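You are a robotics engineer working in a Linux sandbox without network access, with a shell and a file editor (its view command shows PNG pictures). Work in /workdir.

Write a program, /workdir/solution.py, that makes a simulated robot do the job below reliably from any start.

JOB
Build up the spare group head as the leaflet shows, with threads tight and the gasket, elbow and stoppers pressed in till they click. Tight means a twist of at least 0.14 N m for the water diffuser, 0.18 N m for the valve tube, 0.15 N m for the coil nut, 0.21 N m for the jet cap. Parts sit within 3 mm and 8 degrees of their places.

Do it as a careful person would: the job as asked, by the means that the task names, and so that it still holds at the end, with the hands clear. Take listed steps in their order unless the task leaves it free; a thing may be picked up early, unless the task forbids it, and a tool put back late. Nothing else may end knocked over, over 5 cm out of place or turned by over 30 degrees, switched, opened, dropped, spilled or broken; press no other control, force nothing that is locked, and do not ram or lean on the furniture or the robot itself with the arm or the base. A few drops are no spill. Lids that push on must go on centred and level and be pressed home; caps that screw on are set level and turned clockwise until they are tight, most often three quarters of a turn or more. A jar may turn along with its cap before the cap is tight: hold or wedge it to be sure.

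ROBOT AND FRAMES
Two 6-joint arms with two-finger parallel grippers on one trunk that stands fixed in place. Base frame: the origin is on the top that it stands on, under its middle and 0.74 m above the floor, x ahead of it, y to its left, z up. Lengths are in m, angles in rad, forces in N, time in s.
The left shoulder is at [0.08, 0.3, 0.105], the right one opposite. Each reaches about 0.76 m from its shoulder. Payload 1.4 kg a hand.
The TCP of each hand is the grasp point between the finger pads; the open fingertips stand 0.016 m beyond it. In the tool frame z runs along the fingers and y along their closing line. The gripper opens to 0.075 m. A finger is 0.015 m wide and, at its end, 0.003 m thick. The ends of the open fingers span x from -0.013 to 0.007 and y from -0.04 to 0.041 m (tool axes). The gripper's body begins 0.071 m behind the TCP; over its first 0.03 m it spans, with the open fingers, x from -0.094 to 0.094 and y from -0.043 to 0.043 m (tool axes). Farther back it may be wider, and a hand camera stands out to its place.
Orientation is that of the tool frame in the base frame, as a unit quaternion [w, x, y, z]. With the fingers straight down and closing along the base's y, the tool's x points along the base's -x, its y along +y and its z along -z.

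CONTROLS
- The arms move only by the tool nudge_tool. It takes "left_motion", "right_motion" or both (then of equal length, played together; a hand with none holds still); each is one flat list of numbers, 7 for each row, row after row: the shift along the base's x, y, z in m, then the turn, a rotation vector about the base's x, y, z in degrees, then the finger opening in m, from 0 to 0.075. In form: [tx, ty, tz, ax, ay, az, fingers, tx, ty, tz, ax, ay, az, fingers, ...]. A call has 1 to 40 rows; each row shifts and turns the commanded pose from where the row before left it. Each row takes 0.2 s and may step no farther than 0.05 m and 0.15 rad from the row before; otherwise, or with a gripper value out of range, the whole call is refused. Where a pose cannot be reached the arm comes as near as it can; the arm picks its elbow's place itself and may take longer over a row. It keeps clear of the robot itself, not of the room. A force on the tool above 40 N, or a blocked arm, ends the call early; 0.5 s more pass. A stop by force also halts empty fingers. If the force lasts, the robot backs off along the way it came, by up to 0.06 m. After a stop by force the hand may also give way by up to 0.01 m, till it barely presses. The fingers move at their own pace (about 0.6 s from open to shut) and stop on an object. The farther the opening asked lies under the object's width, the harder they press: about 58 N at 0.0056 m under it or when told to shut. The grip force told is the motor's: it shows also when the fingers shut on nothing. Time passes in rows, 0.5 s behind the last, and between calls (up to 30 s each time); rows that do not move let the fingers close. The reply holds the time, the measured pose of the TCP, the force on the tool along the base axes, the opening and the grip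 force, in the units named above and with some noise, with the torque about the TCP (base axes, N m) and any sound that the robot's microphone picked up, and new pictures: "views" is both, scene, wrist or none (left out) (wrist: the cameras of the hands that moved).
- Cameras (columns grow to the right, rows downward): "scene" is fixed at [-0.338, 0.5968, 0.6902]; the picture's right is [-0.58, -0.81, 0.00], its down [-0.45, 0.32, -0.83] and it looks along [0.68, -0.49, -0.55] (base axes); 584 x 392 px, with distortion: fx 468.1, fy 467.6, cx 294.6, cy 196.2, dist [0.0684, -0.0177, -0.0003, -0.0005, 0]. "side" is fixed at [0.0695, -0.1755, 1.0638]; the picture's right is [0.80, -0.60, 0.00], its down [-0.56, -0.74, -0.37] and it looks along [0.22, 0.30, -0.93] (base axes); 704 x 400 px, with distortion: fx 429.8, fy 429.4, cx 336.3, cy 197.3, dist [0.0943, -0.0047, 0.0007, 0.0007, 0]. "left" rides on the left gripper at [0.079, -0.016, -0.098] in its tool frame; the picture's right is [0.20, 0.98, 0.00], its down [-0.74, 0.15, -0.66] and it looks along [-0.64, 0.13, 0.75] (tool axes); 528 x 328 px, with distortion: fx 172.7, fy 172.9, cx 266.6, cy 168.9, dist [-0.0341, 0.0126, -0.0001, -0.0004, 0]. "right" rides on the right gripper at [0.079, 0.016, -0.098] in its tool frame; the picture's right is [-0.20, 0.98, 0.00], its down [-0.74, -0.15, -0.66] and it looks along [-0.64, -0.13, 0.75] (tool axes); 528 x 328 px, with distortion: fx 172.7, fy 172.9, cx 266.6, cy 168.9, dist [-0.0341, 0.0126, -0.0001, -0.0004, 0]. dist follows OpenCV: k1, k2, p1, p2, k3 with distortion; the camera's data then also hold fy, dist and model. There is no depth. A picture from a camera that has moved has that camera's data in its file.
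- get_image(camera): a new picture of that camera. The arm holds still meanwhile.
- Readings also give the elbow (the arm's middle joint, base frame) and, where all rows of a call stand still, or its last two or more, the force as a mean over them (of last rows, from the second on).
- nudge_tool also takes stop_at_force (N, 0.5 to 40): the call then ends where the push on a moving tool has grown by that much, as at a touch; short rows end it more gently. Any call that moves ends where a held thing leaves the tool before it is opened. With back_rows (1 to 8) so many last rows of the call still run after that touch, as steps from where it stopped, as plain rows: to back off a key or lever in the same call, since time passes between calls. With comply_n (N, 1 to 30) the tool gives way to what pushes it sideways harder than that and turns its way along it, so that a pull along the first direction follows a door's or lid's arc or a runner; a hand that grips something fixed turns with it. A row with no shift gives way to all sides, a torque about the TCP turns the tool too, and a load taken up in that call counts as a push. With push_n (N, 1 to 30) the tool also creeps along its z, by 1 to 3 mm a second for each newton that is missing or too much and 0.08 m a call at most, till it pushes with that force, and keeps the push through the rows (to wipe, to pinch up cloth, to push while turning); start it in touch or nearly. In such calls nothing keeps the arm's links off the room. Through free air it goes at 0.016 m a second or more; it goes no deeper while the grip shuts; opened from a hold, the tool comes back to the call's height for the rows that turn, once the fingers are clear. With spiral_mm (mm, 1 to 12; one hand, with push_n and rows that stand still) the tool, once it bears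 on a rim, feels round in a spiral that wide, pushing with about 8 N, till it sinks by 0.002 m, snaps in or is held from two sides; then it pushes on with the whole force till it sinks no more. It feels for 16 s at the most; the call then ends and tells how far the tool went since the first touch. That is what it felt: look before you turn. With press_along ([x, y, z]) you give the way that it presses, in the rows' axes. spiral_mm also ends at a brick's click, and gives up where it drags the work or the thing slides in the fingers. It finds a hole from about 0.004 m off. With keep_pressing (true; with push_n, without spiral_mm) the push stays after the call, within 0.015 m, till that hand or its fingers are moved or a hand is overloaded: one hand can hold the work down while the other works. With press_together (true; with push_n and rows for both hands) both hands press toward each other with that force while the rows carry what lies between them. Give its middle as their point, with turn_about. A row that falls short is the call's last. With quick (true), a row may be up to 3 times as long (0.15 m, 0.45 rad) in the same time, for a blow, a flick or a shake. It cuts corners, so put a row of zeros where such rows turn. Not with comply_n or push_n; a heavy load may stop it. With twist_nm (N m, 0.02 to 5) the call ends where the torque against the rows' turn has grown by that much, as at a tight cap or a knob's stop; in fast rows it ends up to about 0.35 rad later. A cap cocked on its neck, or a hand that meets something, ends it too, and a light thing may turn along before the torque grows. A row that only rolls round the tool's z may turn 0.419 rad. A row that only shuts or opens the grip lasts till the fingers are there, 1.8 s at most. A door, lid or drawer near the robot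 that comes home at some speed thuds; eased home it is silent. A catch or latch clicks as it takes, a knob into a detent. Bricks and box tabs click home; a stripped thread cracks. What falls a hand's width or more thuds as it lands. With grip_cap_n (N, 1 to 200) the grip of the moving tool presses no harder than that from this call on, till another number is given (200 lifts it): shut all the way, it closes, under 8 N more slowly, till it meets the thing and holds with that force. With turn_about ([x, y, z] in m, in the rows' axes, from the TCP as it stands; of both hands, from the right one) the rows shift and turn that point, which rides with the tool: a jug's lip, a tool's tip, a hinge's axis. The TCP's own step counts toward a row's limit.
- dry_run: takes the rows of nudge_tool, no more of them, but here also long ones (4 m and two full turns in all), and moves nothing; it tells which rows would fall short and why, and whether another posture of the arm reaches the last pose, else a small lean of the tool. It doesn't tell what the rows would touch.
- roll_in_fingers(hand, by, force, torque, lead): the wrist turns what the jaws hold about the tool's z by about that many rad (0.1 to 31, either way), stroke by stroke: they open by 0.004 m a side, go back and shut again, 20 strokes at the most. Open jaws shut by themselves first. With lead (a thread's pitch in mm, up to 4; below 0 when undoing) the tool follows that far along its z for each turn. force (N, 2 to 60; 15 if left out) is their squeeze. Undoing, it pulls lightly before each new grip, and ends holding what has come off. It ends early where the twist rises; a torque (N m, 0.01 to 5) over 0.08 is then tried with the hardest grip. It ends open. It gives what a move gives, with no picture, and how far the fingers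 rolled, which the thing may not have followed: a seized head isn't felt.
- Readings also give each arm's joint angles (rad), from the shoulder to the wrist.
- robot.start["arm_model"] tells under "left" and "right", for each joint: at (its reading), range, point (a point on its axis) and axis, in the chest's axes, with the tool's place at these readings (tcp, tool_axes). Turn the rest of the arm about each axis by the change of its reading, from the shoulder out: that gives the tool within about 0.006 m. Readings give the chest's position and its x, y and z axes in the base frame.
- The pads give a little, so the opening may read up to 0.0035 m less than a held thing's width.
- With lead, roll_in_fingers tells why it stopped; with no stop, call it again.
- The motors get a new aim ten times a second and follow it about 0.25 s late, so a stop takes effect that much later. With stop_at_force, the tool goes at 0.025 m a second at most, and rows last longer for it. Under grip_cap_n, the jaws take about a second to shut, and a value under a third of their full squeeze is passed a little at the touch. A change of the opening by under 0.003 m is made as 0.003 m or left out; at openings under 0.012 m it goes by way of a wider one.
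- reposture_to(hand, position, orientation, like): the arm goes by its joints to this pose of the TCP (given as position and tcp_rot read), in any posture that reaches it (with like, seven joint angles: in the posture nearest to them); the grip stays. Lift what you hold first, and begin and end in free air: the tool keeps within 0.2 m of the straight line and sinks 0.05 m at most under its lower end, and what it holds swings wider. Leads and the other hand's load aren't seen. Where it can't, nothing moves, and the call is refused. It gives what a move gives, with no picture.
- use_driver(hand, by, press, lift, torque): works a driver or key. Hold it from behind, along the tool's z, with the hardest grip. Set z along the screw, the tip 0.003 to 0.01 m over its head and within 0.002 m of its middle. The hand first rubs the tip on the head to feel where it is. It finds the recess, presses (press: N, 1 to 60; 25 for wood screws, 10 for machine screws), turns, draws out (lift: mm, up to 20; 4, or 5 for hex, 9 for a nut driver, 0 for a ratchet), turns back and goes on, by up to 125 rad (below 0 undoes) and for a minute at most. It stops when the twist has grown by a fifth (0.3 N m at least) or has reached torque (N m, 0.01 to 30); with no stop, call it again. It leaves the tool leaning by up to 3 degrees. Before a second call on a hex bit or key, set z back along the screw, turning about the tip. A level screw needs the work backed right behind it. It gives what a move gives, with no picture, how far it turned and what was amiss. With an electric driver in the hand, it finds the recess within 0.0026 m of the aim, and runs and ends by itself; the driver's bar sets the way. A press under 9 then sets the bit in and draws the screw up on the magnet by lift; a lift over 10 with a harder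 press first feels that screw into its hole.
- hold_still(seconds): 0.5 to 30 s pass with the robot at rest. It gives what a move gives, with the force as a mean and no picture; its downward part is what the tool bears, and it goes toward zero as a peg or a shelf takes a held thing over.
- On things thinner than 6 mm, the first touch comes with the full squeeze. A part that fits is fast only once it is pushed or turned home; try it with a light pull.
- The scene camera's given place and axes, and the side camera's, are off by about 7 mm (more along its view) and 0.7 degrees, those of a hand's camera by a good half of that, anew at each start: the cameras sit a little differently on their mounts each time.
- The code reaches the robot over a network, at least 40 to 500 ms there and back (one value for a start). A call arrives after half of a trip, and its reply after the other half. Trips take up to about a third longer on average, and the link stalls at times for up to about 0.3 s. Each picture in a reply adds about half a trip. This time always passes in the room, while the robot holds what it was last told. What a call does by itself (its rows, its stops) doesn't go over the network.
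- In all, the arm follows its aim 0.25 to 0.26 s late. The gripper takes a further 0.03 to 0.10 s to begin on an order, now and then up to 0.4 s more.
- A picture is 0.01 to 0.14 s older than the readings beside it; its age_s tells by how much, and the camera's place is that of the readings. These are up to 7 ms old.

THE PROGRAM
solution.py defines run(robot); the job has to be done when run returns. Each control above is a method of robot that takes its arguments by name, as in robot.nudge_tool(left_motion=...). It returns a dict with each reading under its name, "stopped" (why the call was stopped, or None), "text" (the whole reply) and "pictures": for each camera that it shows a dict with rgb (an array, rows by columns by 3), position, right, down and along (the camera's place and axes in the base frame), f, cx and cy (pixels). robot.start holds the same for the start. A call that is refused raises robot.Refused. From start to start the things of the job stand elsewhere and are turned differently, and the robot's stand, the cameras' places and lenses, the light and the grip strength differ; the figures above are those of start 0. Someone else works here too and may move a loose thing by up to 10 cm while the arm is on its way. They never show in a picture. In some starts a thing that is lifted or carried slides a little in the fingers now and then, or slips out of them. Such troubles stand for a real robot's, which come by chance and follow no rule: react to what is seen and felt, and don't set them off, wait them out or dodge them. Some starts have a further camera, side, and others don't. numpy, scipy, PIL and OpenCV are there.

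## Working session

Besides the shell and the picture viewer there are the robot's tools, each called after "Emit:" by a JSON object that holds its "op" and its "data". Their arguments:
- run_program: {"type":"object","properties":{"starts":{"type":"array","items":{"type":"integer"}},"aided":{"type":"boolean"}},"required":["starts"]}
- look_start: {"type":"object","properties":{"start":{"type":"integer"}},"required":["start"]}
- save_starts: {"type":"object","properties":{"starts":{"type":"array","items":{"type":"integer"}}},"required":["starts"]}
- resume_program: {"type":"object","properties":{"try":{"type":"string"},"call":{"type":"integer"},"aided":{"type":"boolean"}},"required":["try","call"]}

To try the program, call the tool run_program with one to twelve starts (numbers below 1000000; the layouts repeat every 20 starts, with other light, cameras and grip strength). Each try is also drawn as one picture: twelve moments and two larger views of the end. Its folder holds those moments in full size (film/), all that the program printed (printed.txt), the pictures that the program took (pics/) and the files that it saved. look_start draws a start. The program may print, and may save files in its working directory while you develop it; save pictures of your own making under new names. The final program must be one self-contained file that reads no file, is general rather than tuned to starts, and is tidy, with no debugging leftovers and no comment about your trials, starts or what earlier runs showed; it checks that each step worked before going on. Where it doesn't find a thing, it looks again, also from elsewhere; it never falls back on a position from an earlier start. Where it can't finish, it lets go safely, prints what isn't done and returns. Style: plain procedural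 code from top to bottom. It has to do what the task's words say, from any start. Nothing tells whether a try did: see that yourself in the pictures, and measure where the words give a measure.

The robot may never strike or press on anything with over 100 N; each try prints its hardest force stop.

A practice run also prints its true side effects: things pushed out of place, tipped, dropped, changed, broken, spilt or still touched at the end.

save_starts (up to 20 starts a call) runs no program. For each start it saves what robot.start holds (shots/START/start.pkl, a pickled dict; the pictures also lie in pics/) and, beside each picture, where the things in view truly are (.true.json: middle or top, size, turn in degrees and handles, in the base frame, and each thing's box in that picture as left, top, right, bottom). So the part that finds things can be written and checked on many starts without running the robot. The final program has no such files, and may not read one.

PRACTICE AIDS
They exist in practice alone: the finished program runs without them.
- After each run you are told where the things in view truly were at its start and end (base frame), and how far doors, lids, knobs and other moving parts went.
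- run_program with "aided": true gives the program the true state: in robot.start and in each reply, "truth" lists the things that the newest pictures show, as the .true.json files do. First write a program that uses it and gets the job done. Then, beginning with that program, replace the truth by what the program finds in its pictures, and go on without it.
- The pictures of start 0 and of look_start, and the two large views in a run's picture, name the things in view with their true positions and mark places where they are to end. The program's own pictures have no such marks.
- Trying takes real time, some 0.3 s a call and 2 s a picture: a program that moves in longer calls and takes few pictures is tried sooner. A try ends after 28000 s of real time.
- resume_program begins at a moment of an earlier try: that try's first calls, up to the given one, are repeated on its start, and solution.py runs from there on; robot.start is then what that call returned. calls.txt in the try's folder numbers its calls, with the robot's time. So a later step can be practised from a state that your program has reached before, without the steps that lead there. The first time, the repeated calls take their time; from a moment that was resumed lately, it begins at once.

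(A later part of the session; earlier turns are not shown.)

View /tmp/a.png

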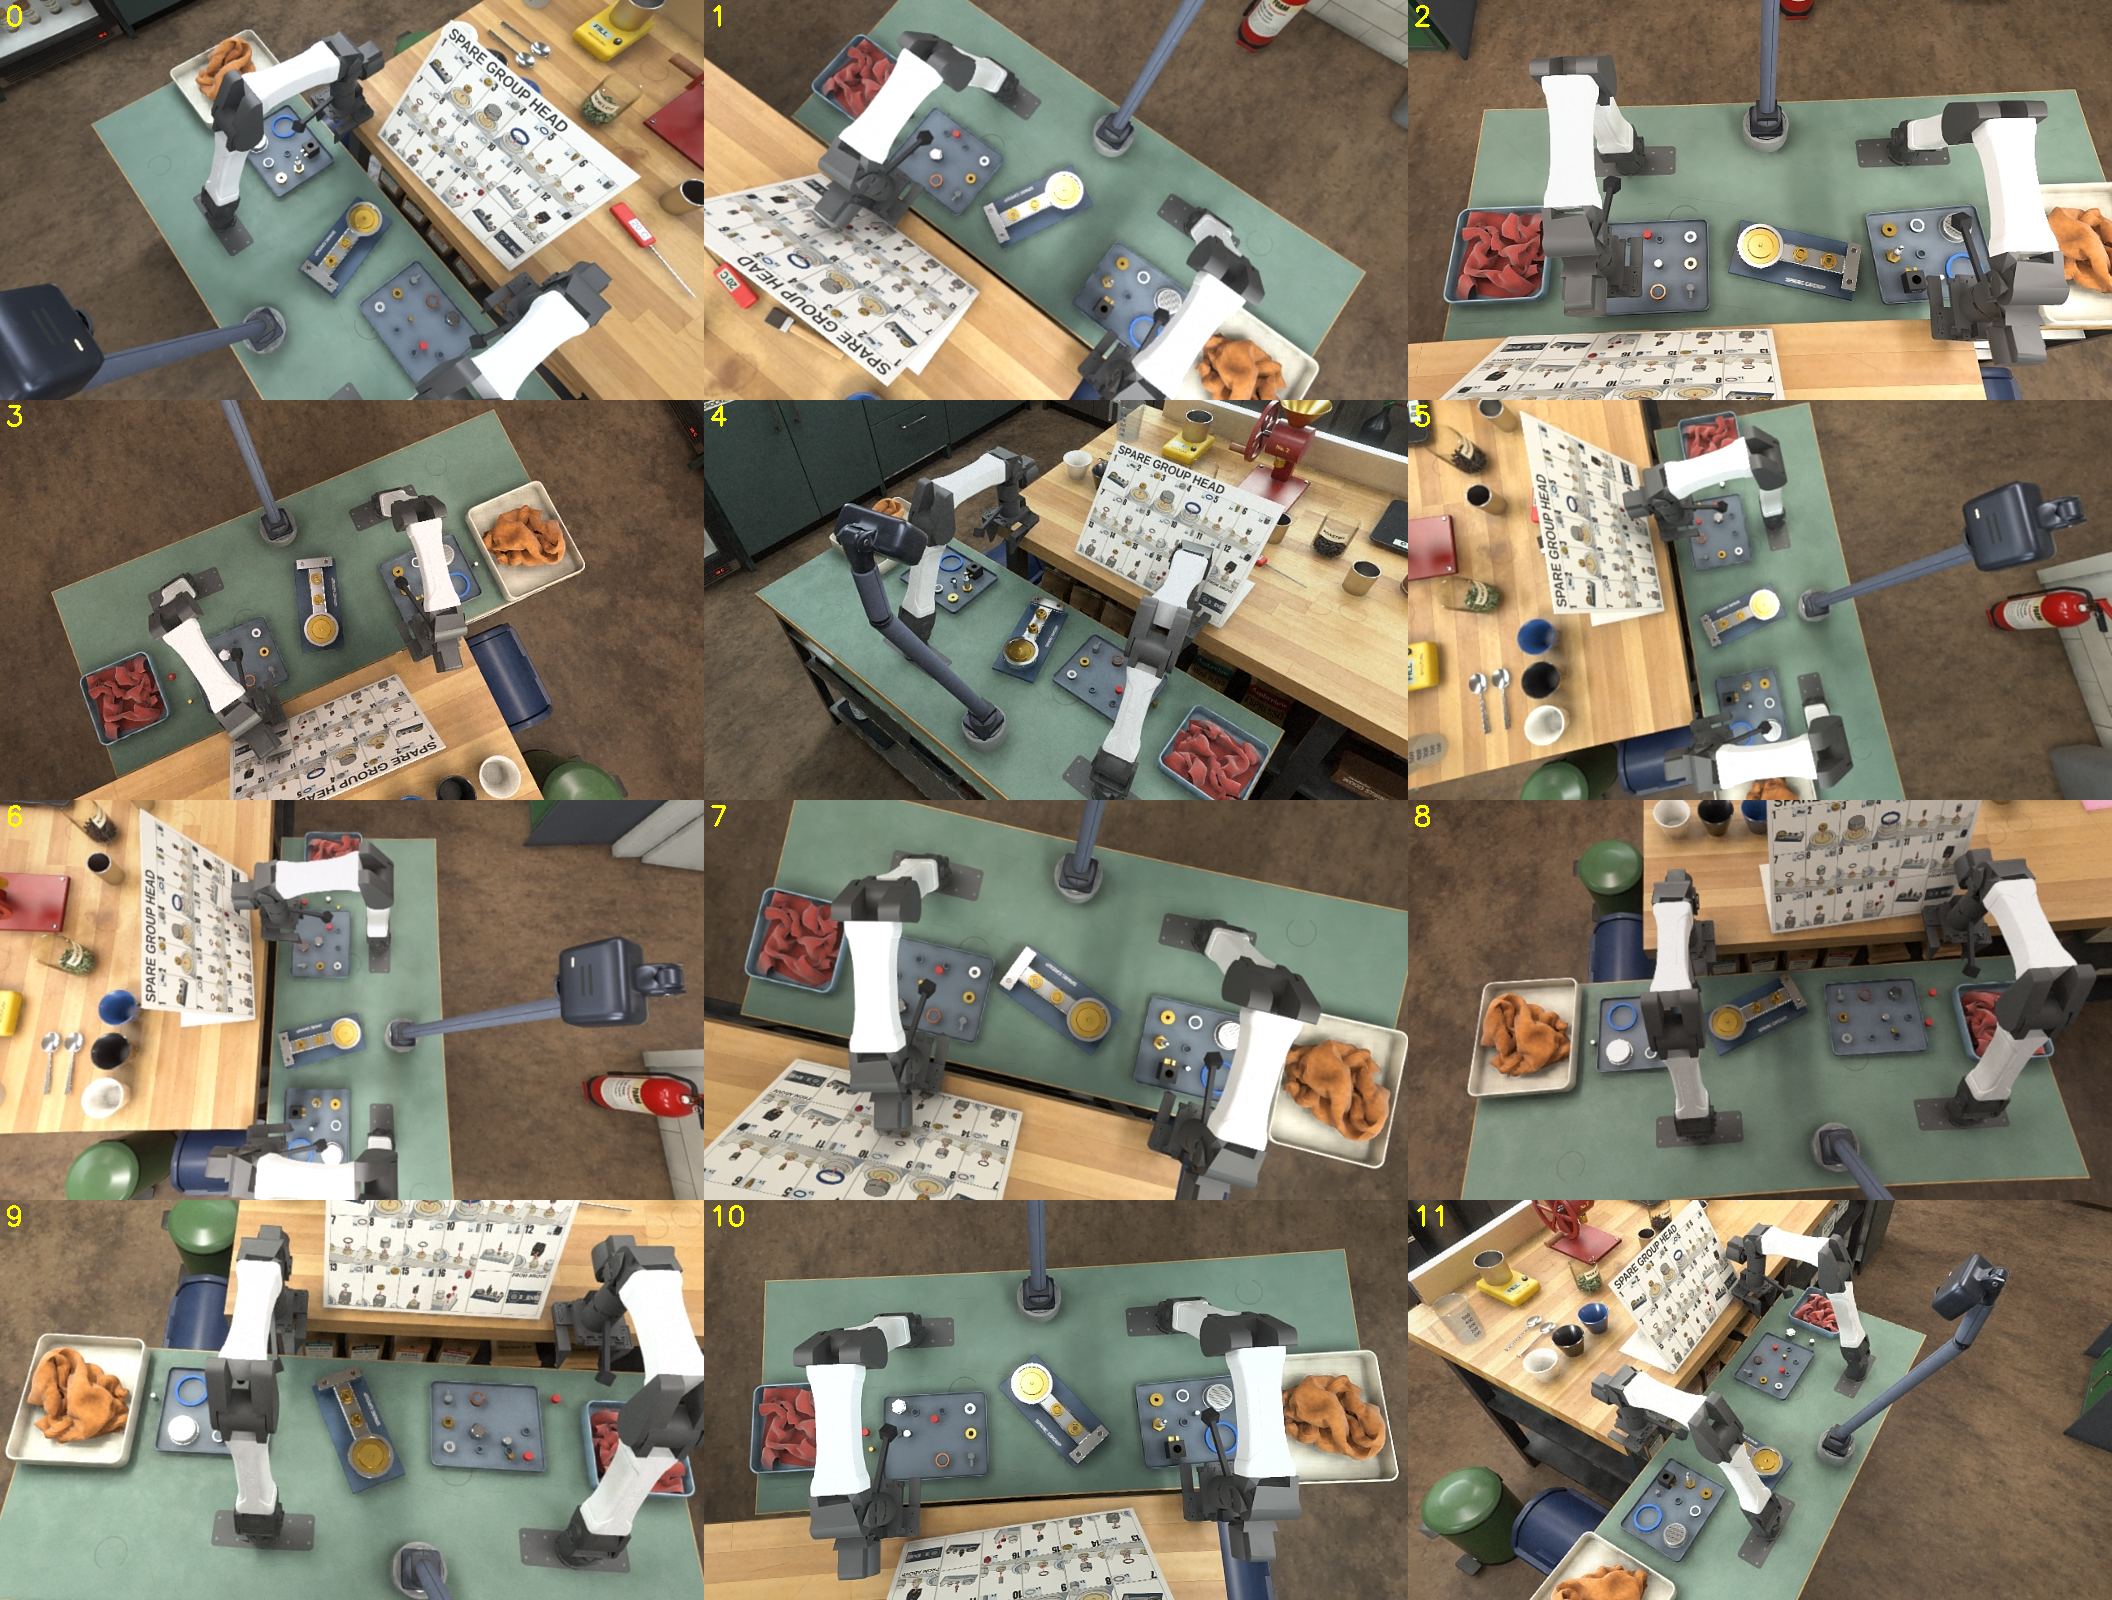

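View /tmp/b.png

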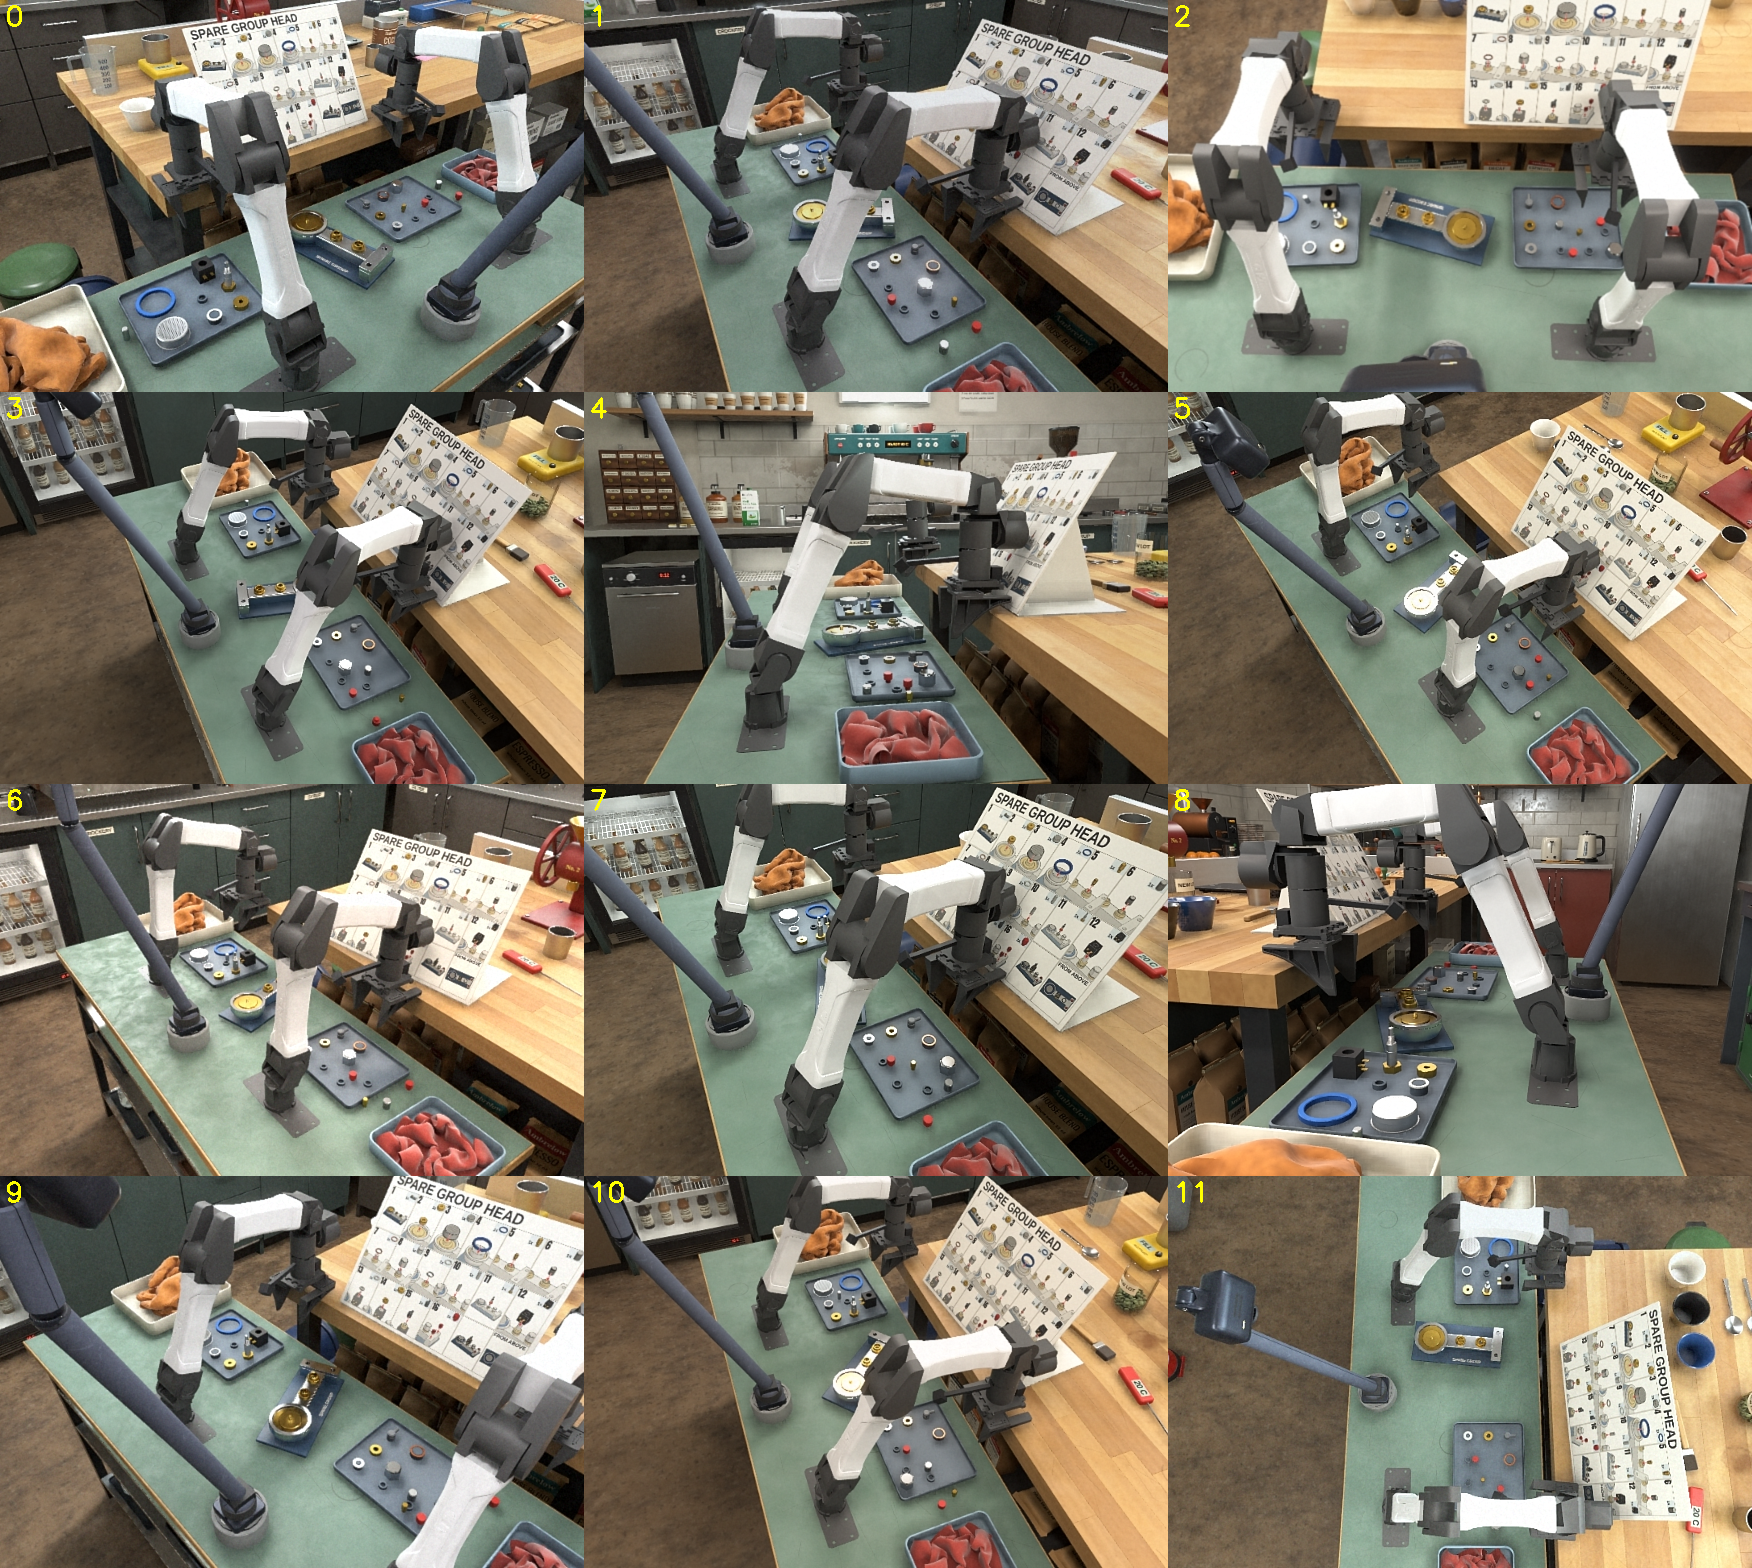

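```bash
mkdir -p /workdir/dev; cd /workdir; cat > solution.py <<'EOF'
import numpy as np, pickle, os, sys, time
from scipy.spatial.transform import Rotation as Rot
LOG=[]
def q2R(q): return Rot.from_quat([q[1],q[2],q[3],q[0]]).as_matrix()
DOWN=np.diag([-1.,1,-1])
def run(robot):
    print(os.getcwd(), os.listdir('.'), os.path.exists('/workdir/dev'), sys.version)
    print([a for a in dir(robot) if not a.startswith('_')])
    s=robot.start
    print(s.get('truth'))
    cmd={h:[np.array(s[h+'_position']),q2R(s[h+'_tcp_rot'])] for h in ('left','right')}
    def go(h,p,R,w=0.075,views='wrist',tag=''):
        p=np.array(p,float)
        d=p-cmd[h][0]; rv=Rot.from_matrix(R@cmd[h][1].T).as_rotvec()
        n=int(max(1,np.ceil(np.linalg.norm(d)/0.03),np.ceil(np.linalg.norm(rv)/0.12)))
        rows=(list(d/n)+list(np.degrees(rv)/n)+[w])*n
        t=time.time()
        r=robot.nudge_tool(**{h+'_motion':[float(x) for x in rows]},views=views)
        cmd[h]=[p,R]
        e=Rot.from_matrix(q2R(r[h+'_tcp_rot'])@R.T).as_rotvec()
        print(tag,h,'want',p,'err',np.round((np.array(r[h+'_position'])-p)*1000,1),np.round(np.degrees(e),1),r['stopped'],r['clock'],r[h+'_wrist_force'],r[h+'_joint angles'],round(time.time()-t,1))
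        LOG.append((tag,r))
        return r
    ry=lambda a:Rot.from_euler('y',a,degrees=True).as_matrix()
    rz=lambda a:Rot.from_euler('z',a,degrees=True).as_matrix()
    r=go('left',[0.33,0.3,0.2],DOWN); print(r['text']); print({k:v for k,v in r.items() if k not in('pictures','text')})
    go('left',[0.36,0.33,0.12],DOWN)
    go('left',[0.30,0.36,0.12],DOWN)
    go('left',[0.30,0.36,0.08],DOWN)
    go('left',[0.30,0.3,0.2],DOWN)
    go('left',[0.30,0.06,0.2],DOWN)
    go('left',[0.30,0.06,0.12],DOWN,views='both')
    go('left',[0.24,0.04,0.08],DOWN)
    go('left',[0.33,0.07,0.08],DOWN)
    go('left',[0.30,0.3,0.2],DOWN,views='none')
    go('right',[0.33,-0.3,0.2],DOWN)
    go('right',[0.33,-0.2,0.1],DOWN)
    go('right',[0.27,-0.2,0.06],DOWN)
    go('right',[0.33,-0.2,0.2],DOWN)
    go('right',[0.40,-0.05,0.3],ry(-40)@DOWN,views='both')
    go('right',[0.43,-0.05,0.25],ry(-30)@DOWN,views='both')
    pickle.dump(LOG,open('log.pkl','wb'))
EOF
```

```text
(no output)
```

Emit:
{"op": "run_program", "data": {"starts": [0], "aided": true}}

```text
start 0: the program ran to its end; ended at 24 s after 16 calls; force stops 0; side effects: none; picture: runs/002_start0/film.png
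truly, at the start (base frame, m): spare group head middle [0.276, 0.053, 0.028], turned -164.0 degrees; shower cup middle [0.253, 0.437, 0.016], turned -90.0 degrees; valve seal middle [0.243, 0.36, 0.02], turned -90.0 degrees; valve plunger middle [0.298, 0.504, 0.014], turned 43.0 degrees; solenoid coil middle [0.354, 0.325, 0.024], turned -90.0 degrees; coil washer middle [0.246, -0.117, 0.019], turned -90.0 degrees; flow jet middle [0.286, -0.18, 0.017], turned 25.0 degrees; jet strainer middle [0.315, -0.344, 0.011], turned 28.0 degrees; copper ring middle [0.356, -0.18, 0.019], turned -90.0 degrees; water diffuser middle [0.246, 0.303, 0.012], turned -90.0 degrees; blue gasket middle [0.343, 0.433, 0.01], turned -90.0 degrees; valve tube middle [0.301, 0.3, 0.041], turned -90.0 degrees; coil nut middle [0.301, -0.117, 0.011], turned -90.0 degrees; drain elbow middle [0.358, -0.117, 0.017], turned -90.0 degrees; jet cap middle [0.365, -0.236, 0.019], turned 144.0 degrees; red stopper middle [0.272, -0.241, 0.016], turned -131.0 degrees
truly, at the end (base frame, m): spare group head middle [0.276, 0.053, 0.028], turned -164.0 degrees; shower cup middle [0.253, 0.437, 0.016], turned -90.0 degrees; valve seal middle [0.243, 0.36, 0.02], turned -90.0 degrees; valve plunger middle [0.298, 0.504, 0.014], turned 43.0 degrees; solenoid coil middle [0.354, 0.325, 0.024], turned -90.0 degrees; coil washer middle [0.246, -0.117, 0.019], turned -90.0 degrees; flow jet middle [0.286, -0.18, 0.017], turned 25.0 degrees; jet strainer middle [0.315, -0.344, 0.011], turned 28.0 degrees; copper ring middle [0.356, -0.18, 0.019], turned -90.0 degrees; water diffuser middle [0.246, 0.303, 0.012], turned -90.0 degrees; blue gasket middle [0.343, 0.433, 0.01], turned -90.0 degrees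; valve tube middle [0.301, 0.3, 0.041], turned -90.0 degrees; coil nut middle [0.301, -0.117, 0.011], turned -90.0 degrees; drain elbow middle [0.358, -0.117, 0.017], turned -90.0 degrees; jet cap middle [0.365, -0.236, 0.019], turned 144.0 degrees; red stopper middle [0.272, -0.241, 0.016], turned -131.0 degrees
, 'centre': [0.365, -0.236, 0.019], 'size': [0.029, 0.033, 0.026], 'yaw': 144.0, 'tilt': 0, 'foot_top_z': [0.006, 0.032]}, {'name': 'red stopper', 'centre': [0.272, -0.241, 0.016], 'size': [0.017, 0.017, 0.02], 'yaw': -131.0, 'tilt': 0, 'foot_top_z': [0.006, 0.026]}]}
 left want [0.36 0.33 0.12] err [ 23.8  -8.8 -10.7] [-2.4 -0.8 -1.3] None 2.6 [-5.0, -0.9, 11.9] [-0.075, 0.363, 0.0, 1.456, 1.312, 1.529, -0.096] 1.7
 left want [0.3  0.36 0.12] err [ 34.6  -5.5 -37.3] [-0.8 -0.3 -0.1] None 3.9 [2.1, 0.7, 1.1] [-0.176, 0.202, 0.0, 1.768, 1.166, 1.557, -0.178] 1.7
 left want [0.3  0.36 0.08] err [ 33.   -5.1 -28.7] [-0.6 -0.2 -0.1] None 4.9 [-0.7, 0.5, 4.8] [-0.176, 0.227, 0.0, 1.868, 1.045, 1.559, -0.18] 1.7
 left want [0.3 0.3 0.2] err [ 31.9  -2.1 -34.1] [-0.6 -0.1 -0.1] None 6.5 [-1.8, 0.1, -0.9] [0.0, 0.178, 0.0, 1.468, 1.494, 1.56, 0.0] 2.5
 left want [0.3  0.06 0.2 ] err [ 29.3  67.9 -36. ] [-0.7  0.1 -0.2] None 8.4 [-1.2, 0.1, -1.4] [0.497, 0.346, 0.0, 1.262, 1.529, 1.559, 0.494] 2.4
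 left want [0.3  0.06 0.12] err [ 29.5  68.4 -36.5] [-0.6  0.2 -0.1] None 9.6 [0.4, 0.2, 1.2] [0.496, 0.335, 0.0, 1.599, 1.208, 1.56, 0.494] 2.3
 left want [0.24 0.04 0.08] err [ 43.6  67.9 -24.5] [-1.8 -3.7  0.6] None 10.9 [2.3, 2.2, 7.0] [0.627, 0.187, 0.0, 1.892, 0.995, 1.581, 0.635] 1.9
 left want [0.33 0.07 0.08] err [-27.8  49.7 -22.9] [-4.8 13.  -2.9] None 12.3 [-11.6, -6.3, 3.9] [0.485, 0.44, 0.0, 1.62, 1.248, 1.396, 0.421] 2.4
 left want [0.3 0.3 0.2] err [ 30.8  68.2 -38.9] [-0.2 -0.5  0.2] None 14.7 [0.4, -0.6, 0.0] [-0.216, 0.195, 0.0, 1.464, 1.475, 1.566, -0.215] 2.5
 right want [ 0.33 -0.3   0.2 ] err [ 30.1   2.2 -32.8] [0.3 0.3 0. ] None 15.9 [0.0, 0.4, 0.1] [0.003, 0.302, 0.0, 1.309, 1.538, 1.566, 0.003] 2.0
 right want [ 0.33 -0.2   0.1 ] err [ 30.6 -13.7   1. ] [ 0.2 -3.2 -2.6] None 17.6 [-7.7, -10.9, 15.9] [0.244, 0.267, 0.0, 1.607, 1.211, 1.581, 0.29] 2.2
 right want [ 0.27 -0.2   0.06] err [ 31.2  -0.6 -32. ] [-0.1 -1.3 -0.9] None 18.8 [-0.9, 0.3, 0.7] [0.339, 0.166, 0.0, 2.037, 0.92, 1.581, 0.354] 1.6
 right want [ 0.33 -0.2   0.2 ] err [ 26.6  -1.1 -34.3] [ 0.  -0.5  0. ] None 20.7 [-1.6, 0.7, -1.4] [0.283, 0.332, 0.0, 1.272, 1.531, 1.573, 0.284] 2.0
 right want [ 0.4  -0.05  0.3 ] err [ 26.1   1.  -34.2] [0.1 0.  0.5] None 22.8 [-1.0, -2.5, -1.8] [0.707, 0.456, 0.0, 0.763, 1.353, 1.995, 0.571] 3.2
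 right want [ 0.43 -0.05  0.25] err [ 25.7   0.6 -35.4] [ 0.3 -0.3  0.3] None 23.9 [-1.8, -1.5, -1.4] [0.62, 0.682, 0.0, 0.555, 1.459, 1.861, 0.55] 2.0
```

```bash
cd /workdir; ls runs/002_start0 runs/002_start0/pics | head -60; cut -c1-900 runs/002_start0/printed.txt | head -50; cat runs/002_start0/calls.txt | cut -c1-250
```

```text
runs/002_start0:
calls.txt
film
film.png
log.pkl
pics
printed.txt
solution.py

runs/002_start0/pics:
000_left.json
000_left.png
000_right.json
000_right.png
000_scene.json
000_scene.png
000_side.json
000_side.png
001_left.json
001_left.png
002_left.json
002_left.png
003_left.json
003_left.png
004_left.json
004_left.png
005_left.json
005_left.png
007_left.json
007_left.png
008_left.json
008_left.png
008_scene.json
008_scene.png
009_left.json
009_left.png
010_left.json
010_left.png
013_right.json
013_right.png
014_right.json
014_right.png
015_right.json
015_right.png
016_right.json
016_right.png
018_right.json
018_right.png
018_scene.json
018_scene.png
019_right.json
019_right.png
019_scene.json
019_scene.png
/workdir/runs/002_start0 ['.link', 'solution.py', 'printed.txt', 'pics'] True 3.13.15 (main, Aug  5 2026, 12:25:43) [GCC 15.3.0]
['Refused', 'start']
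[{'name': 'spare group head', 'centre': [0.276, 0.053, 0.028], 'size': [0.25, 0.116, 0.056], 'yaw': -164.0, 'tilt': 0, 'foot_top_z': [0.0, 0.056]}, {'name': 'shower cup', 'centre': [0.253, 0.437, 0.016], 'size': [0.06, 0.06, 0.02], 'yaw': -90.0, 'tilt': 0, 'foot_top_z': [0.006, 0.026]}, {'name': 'valve seal', 'centre': [0.243, 0.36, 0.02], 'size': [0.028, 0.028, 0.003], 'yaw': -90.0, 'tilt': 0, 'foot_top_z': [0.018, 0.021]}, {'name': 'valve plunger', 'centre': [0.298, 0.504, 0.014], 'size': [0.011, 0.011, 0.028], 'yaw': 43.0, 'tilt': 0, 'foot_top_z': [0.0, 0.028]}, {'name': 'solenoid coil', 'centre': [0.354, 0.325, 0.024], 'size': [0.034, 0.046, 0.036], 'yaw': -90.0, 'tilt': 0, 'foot_top_z': [0.006, 0.042]}, {'name': 'coil washer', 'centre': [0.246, -0.117, 0.019], 'size': [0.024, 0.024, 0.002], 'yaw': -90.0, 'tilt': 0, 'foot_top_z': [0.018, 0.02]}, {'name': 'flow jet', 'centre': [0.286,
 left want [0.33 0.3  0.2 ] err [ 32.   -1.3 -33.8] [-0.1  0.2  0. ] None 1.2 [-0.4, 0.6, 0.5] [0.002, 0.305, 0.0, 1.309, 1.531, 1.569, 0.002] 1.6
clock: 1.2
left_position: [0.362, 0.2987, 0.1662]
left_tcp_rot: [-0.002, 0.0, 1.0, -0.001]
left_wrist_force: [-0.4, 0.6, 0.5]
left_wrist_torque: [0.0, -0.02, 0.01]
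left_width: 0.075
left_grasp_force: 0.1
left_joint angles: [0.002, 0.305, 0.0, 1.309, 1.531, 1.569, 0.002]
left_elbow: [0.159, 0.3, 0.3572]
left hand out of reach, approached as far as the arm can: row 3 (row 3: joint 4 at its end (1 is at the shoulder); short by 0.022 m and 0.0 rad)
right_position: [0.3977, -0.2977, 0.1293]
right_tcp_rot: [-0.004, 0.0, 1.0, 0.004]
right_wrist_force: [0.3, 0.6, 0.0]
right_wrist_torque: [0.01, 0.01, -0.02]
right_width: 0.075
right_grasp_force: 0.1
right_joint angles: [0.002, 0.442, 0.0, 1.269, 1.44, 1.562, 0.002]
right_elbow: [0.1928, -0.2999, 0.3438]
left joints allow a turn about the tool's z of: [2.094, -2.094]
chest position: [-0.0001, 0.0002, 0.1051]
chest axes: [[1.0, 0.0, 0.0], [0.0, 1.0, 0.0], [0.0, 0.0, 1.0]]
{'stopped': None, 'clock': 1.2, 'left_position': [0.362, 0.2987, 0.1662], 'left_tcp_rot': [-0.002, 0.0, 1.0, -0.001], 'left_wrist_force': [-0.4, 0.6, 0.5], 'left_wrist_torque': [0.0, -0.02, 0.01], 'left_width': 0.075, 'left_grasp_force': 0.1, 'left_joint angles': [0.002, 0.305, 0.0, 1.309, 1.531, 1.569, 0.002], 'left_elbow': [0.159, 0.3, 0.3572], 'left hand out of reach, approached as far as the arm can': 'row 3 (row 3: joint 4 at its end (1 is at the shoulder); short by 0.022 m and 0.0 rad)', 'right_position': [0.3977, -0.2977, 0.1293], 'right_tcp_rot': [-0.004, 0.0, 1.0, 0.004], 'right_wrist_force': [0.3, 0.6, 0.0], 'right_wrist_torque': [0.01, 0.01, -0.02], 'right_width': 0.075, 'right_grasp_force': 0.1, 'right_joint angles': [0.002, 0.442, 0.0, 1.269, 1.44, 1.562, 0.002], 'right_elbow': [0.1928, -0.2999, 0.3438], "left joints allow a turn about the tool's z of": [2.094, -2.094], 'che
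 left want [0.36 0.33 0.12] err [ 23.8  -8.8 -10.7] [-2.4 -0.8 -1.3] None 2.6 [-5.0, -0.9, 11.9] [-0.075, 0.363, 0.0, 1.456, 1.312, 1.529, -0.096] 1.7
 left want [0.3  0.36 0.12] err [ 34.6  -5.5 -37.3] [-0.8 -0.3 -0.1] None 3.9 [2.1, 0.7, 1.1] [-0.176, 0.202, 0.0, 1.768, 1.166, 1.557, -0.178] 1.7
 left want [0.3  0.36 0.08] err [ 33.   -5.1 -28.7] [-0.6 -0.2 -0.1] None 4.9 [-0.7, 0.5, 4.8] [-0.176, 0.227, 0.0, 1.868, 1.045, 1.559, -0.18] 1.7
 left want [0.3 0.3 0.2] err [ 31.9  -2.1 -34.1] [-0.6 -0.1 -0.1] None 6.5 [-1.8, 0.1, -0.9] [0.0, 0.178, 0.0, 1.468, 1.494, 1.56, 0.0] 2.5
 left want [0.3  0.06 0.2 ] err [ 29.3  67.9 -36. ] [-0.7  0.1 -0.2] None 8.4 [-1.2, 0.1, -1.4] [0.497, 0.346, 0.0, 1.262, 1.529, 1.559, 0.494] 2.4
 left want [0.3  0.06 0.12] err [ 29.5  68.4 -36.5] [-0.6  0.2 -0.1] None 9.6 [0.4, 0.2, 1.2] [0.496, 0.335, 0.0, 1.599, 1.208, 1.56, 0.494] 2.3
 left want [0.24 0.04 0.08] err [ 43.6  67.9 -24.5] [-1.8 -3.7  0.6] None 10.9 [2.3, 2.2, 7.0] [0.627, 0.187, 0.0, 1.892, 0.995, 1.581, 0.635] 1.9
 left want [0.33 0.07 0.08] err [-27.8  49.7 -22.9] [-4.8 13.  -2.9] None 12.3 [-11.6, -6.3, 3.9] [0.485, 0.44, 0.0, 1.62, 1.248, 1.396, 0.421] 2.4
 left want [0.3 0.3 0.2] err [ 30.8  68.2 -38.9] [-0.2 -0.5  0.2] None 14.7 [0.4, -0.6, 0.0] [-0.216, 0.195, 0.0, 1.464, 1.475, 1.566, -0.215] 2.5
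 right want [ 0.33 -0.3   0.2 ] err [ 30.1   2.2 -32.8] [0.3 0.3 0. ] None 15.9 [0.0, 0.4, 0.1] [0.003, 0.302, 0.0, 1.309, 1.538, 1.566, 0.003] 2.0
 right want [ 0.33 -0.2   0.1 ] err [ 30.6 -13.7   1. ] [ 0.2 -3.2 -2.6] None 17.6 [-7.7, -10.9, 15.9] [0.244, 0.267, 0.0, 1.607, 1.211, 1.581, 0.29] 2.2
 right want [ 0.27 -0.2   0.06] err [ 31.2  -0.6 -32. ] [-0.1 -1.3 -0.9] None 18.8 [-0.9, 0.3, 0.7] [0.339, 0.166, 0.0, 2.037, 0.92, 1.581, 0.354] 1.6
 right want [ 0.33 -0.2   0.2 ] err [ 26.6  -1.1 -34.3] [ 0.  -0.5  0. ] None 20.7 [-1.6, 0.7, -1.4] [0.283, 0.332, 0.0, 1.272, 1.531, 1.573, 0.284] 2.0
 right want [ 0.4  -0.05  0.3 ] err [ 26.1   1.  -34.2] [0.1 0.  0.5] None 22.8 [-1.0, -2.5, -1.8] [0.707, 0.456, 0.0, 0.763, 1.353, 1.995, 0.571] 3.2
 right want [ 0.43 -0.05  0.25] err [ 25.7   0.6 -35.4] [ 0.3 -0.3  0.3] None 23.9 [-1.8, -1.5, -1.4] [0.62, 0.682, 0.0, 0.555, 1.459, 1.861, 0.55] 2.0
1 1.2 s nudge_tool
2 2.6 s nudge_tool
3 3.9 s nudge_tool
4 4.9 s nudge_tool
5 6.5 s nudge_tool
6 8.4 s nudge_tool
7 9.6 s nudge_tool
8 10.9 s nudge_tool
9 12.3 s nudge_tool
10 14.7 s nudge_tool
11 15.9 s nudge_tool
12 17.6 s nudge_tool
13 18.8 s nudge_tool
14 20.7 s nudge_tool
15 22.8 s nudge_tool
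16 23.9 s nudge_tool
```

View /workdir/runs/002_start0/film.png

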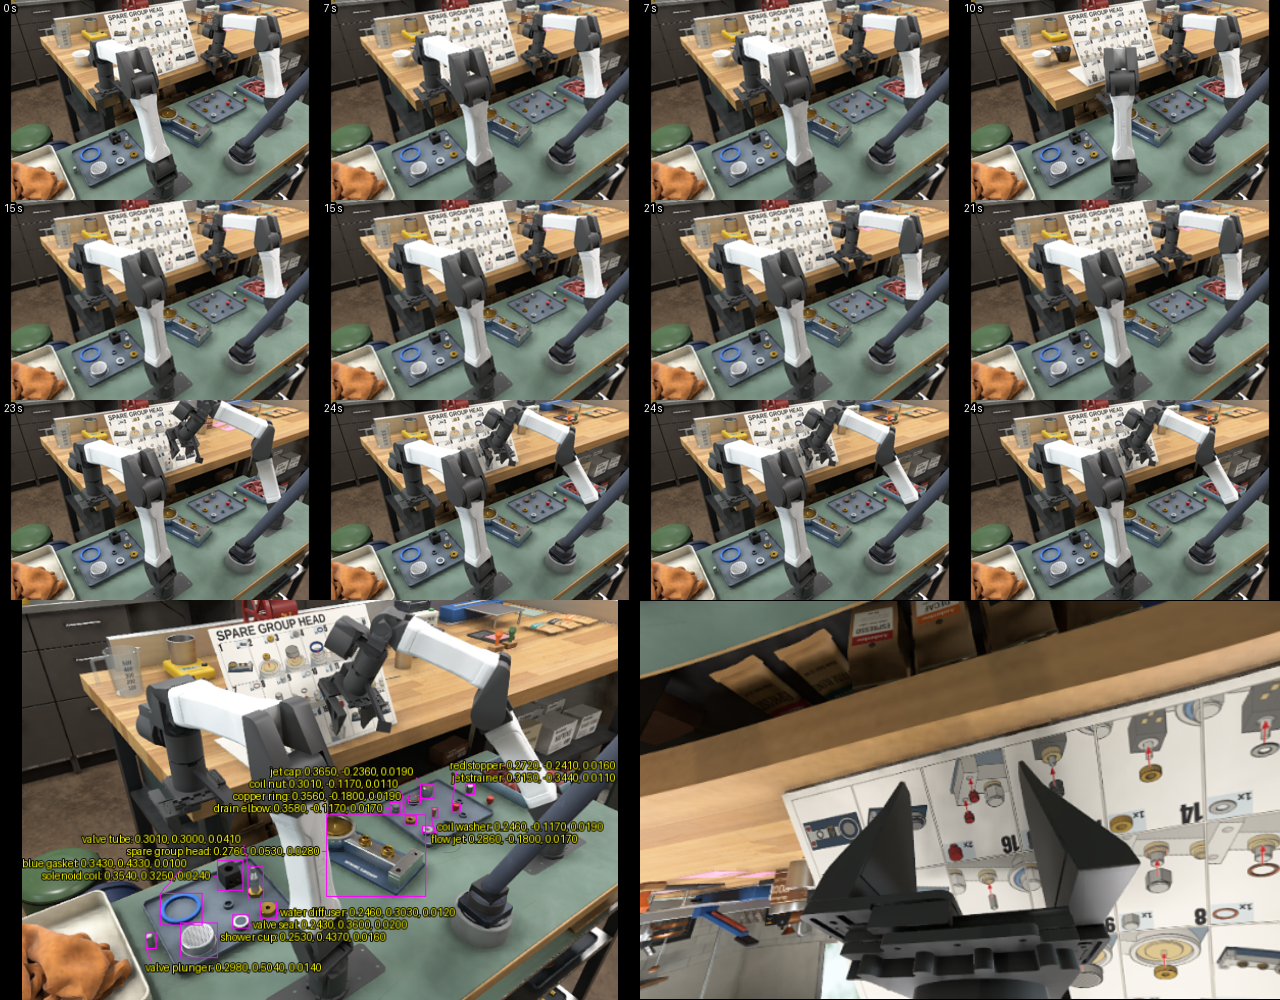

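```bash
cd /workdir; cat > dev/sheet.py <<'EOF'
import sys,cv2,numpy as np,os
def sheet(files,out,cols=3,scale=1.0,crop=None):
    ims=[]
    for f in files:
        i=cv2.imread(f) if isinstance(f,str) else f
        if crop: i=i[crop[1]:crop[3],crop[0]:crop[2]]
        if scale!=1: i=cv2.resize(i,None,fx=scale,fy=scale,interpolation=cv2.INTER_CUBIC if scale>1 else cv2.INTER_AREA)
        i=i.copy()
        if isinstance(f,str): cv2.putText(i,os.path.basename(f)[:-4],(3,14),0,0.5,(0,255,255),1)
        ims.append(i)
    H=max(i.shape[0] for i in ims);W=max(i.shape[1] for i in ims)
    ims=[cv2.copyMakeBorder(i,0,H-i.shape[0],0,W-i.shape[1],0) for i in ims]
    while len(ims)%cols: ims.append(np.zeros_like(ims[0]))
    cv2.imwrite(out,np.vstack([np.hstack(ims[k:k+cols]) for k in range(0,len(ims),cols)]))
if __name__=='__main__':
    crop=None
    a=sys.argv[1:]
    out,cols,scale=a[0],int(a[1]),float(a[2]); a=a[3:]
    if ',' in a[0]: crop=[int(x) for x in a[0].split(',')]; a=a[1:]
    sheet(a,out,cols,scale,crop)
EOF
P=runs/002_start0/pics; python3 dev/sheet.py /tmp/a.png 3 1.2 $P/001_left.png $P/002_left.png $P/004_left.png $P/007_left.png $P/008_left.png $P/009_left.png $P/013_right.png $P/014_right.png $P/015_right.png
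python3 - <<'EOF'
import cv2,numpy as np
a=cv2.imread('/workdir/shots/8/pics/000_scene.png')[0:260,0:330]
b=cv2.imread('/workdir/shots/4/pics/000_scene.png')[40:300,200:530]
cv2.imwrite('/tmp/b.png',cv2.resize(np.hstack([a,b]),None,fx=2.7,fy=2.7,interpolation=cv2.INTER_CUBIC))
EOF
```

```text
(no output)
```

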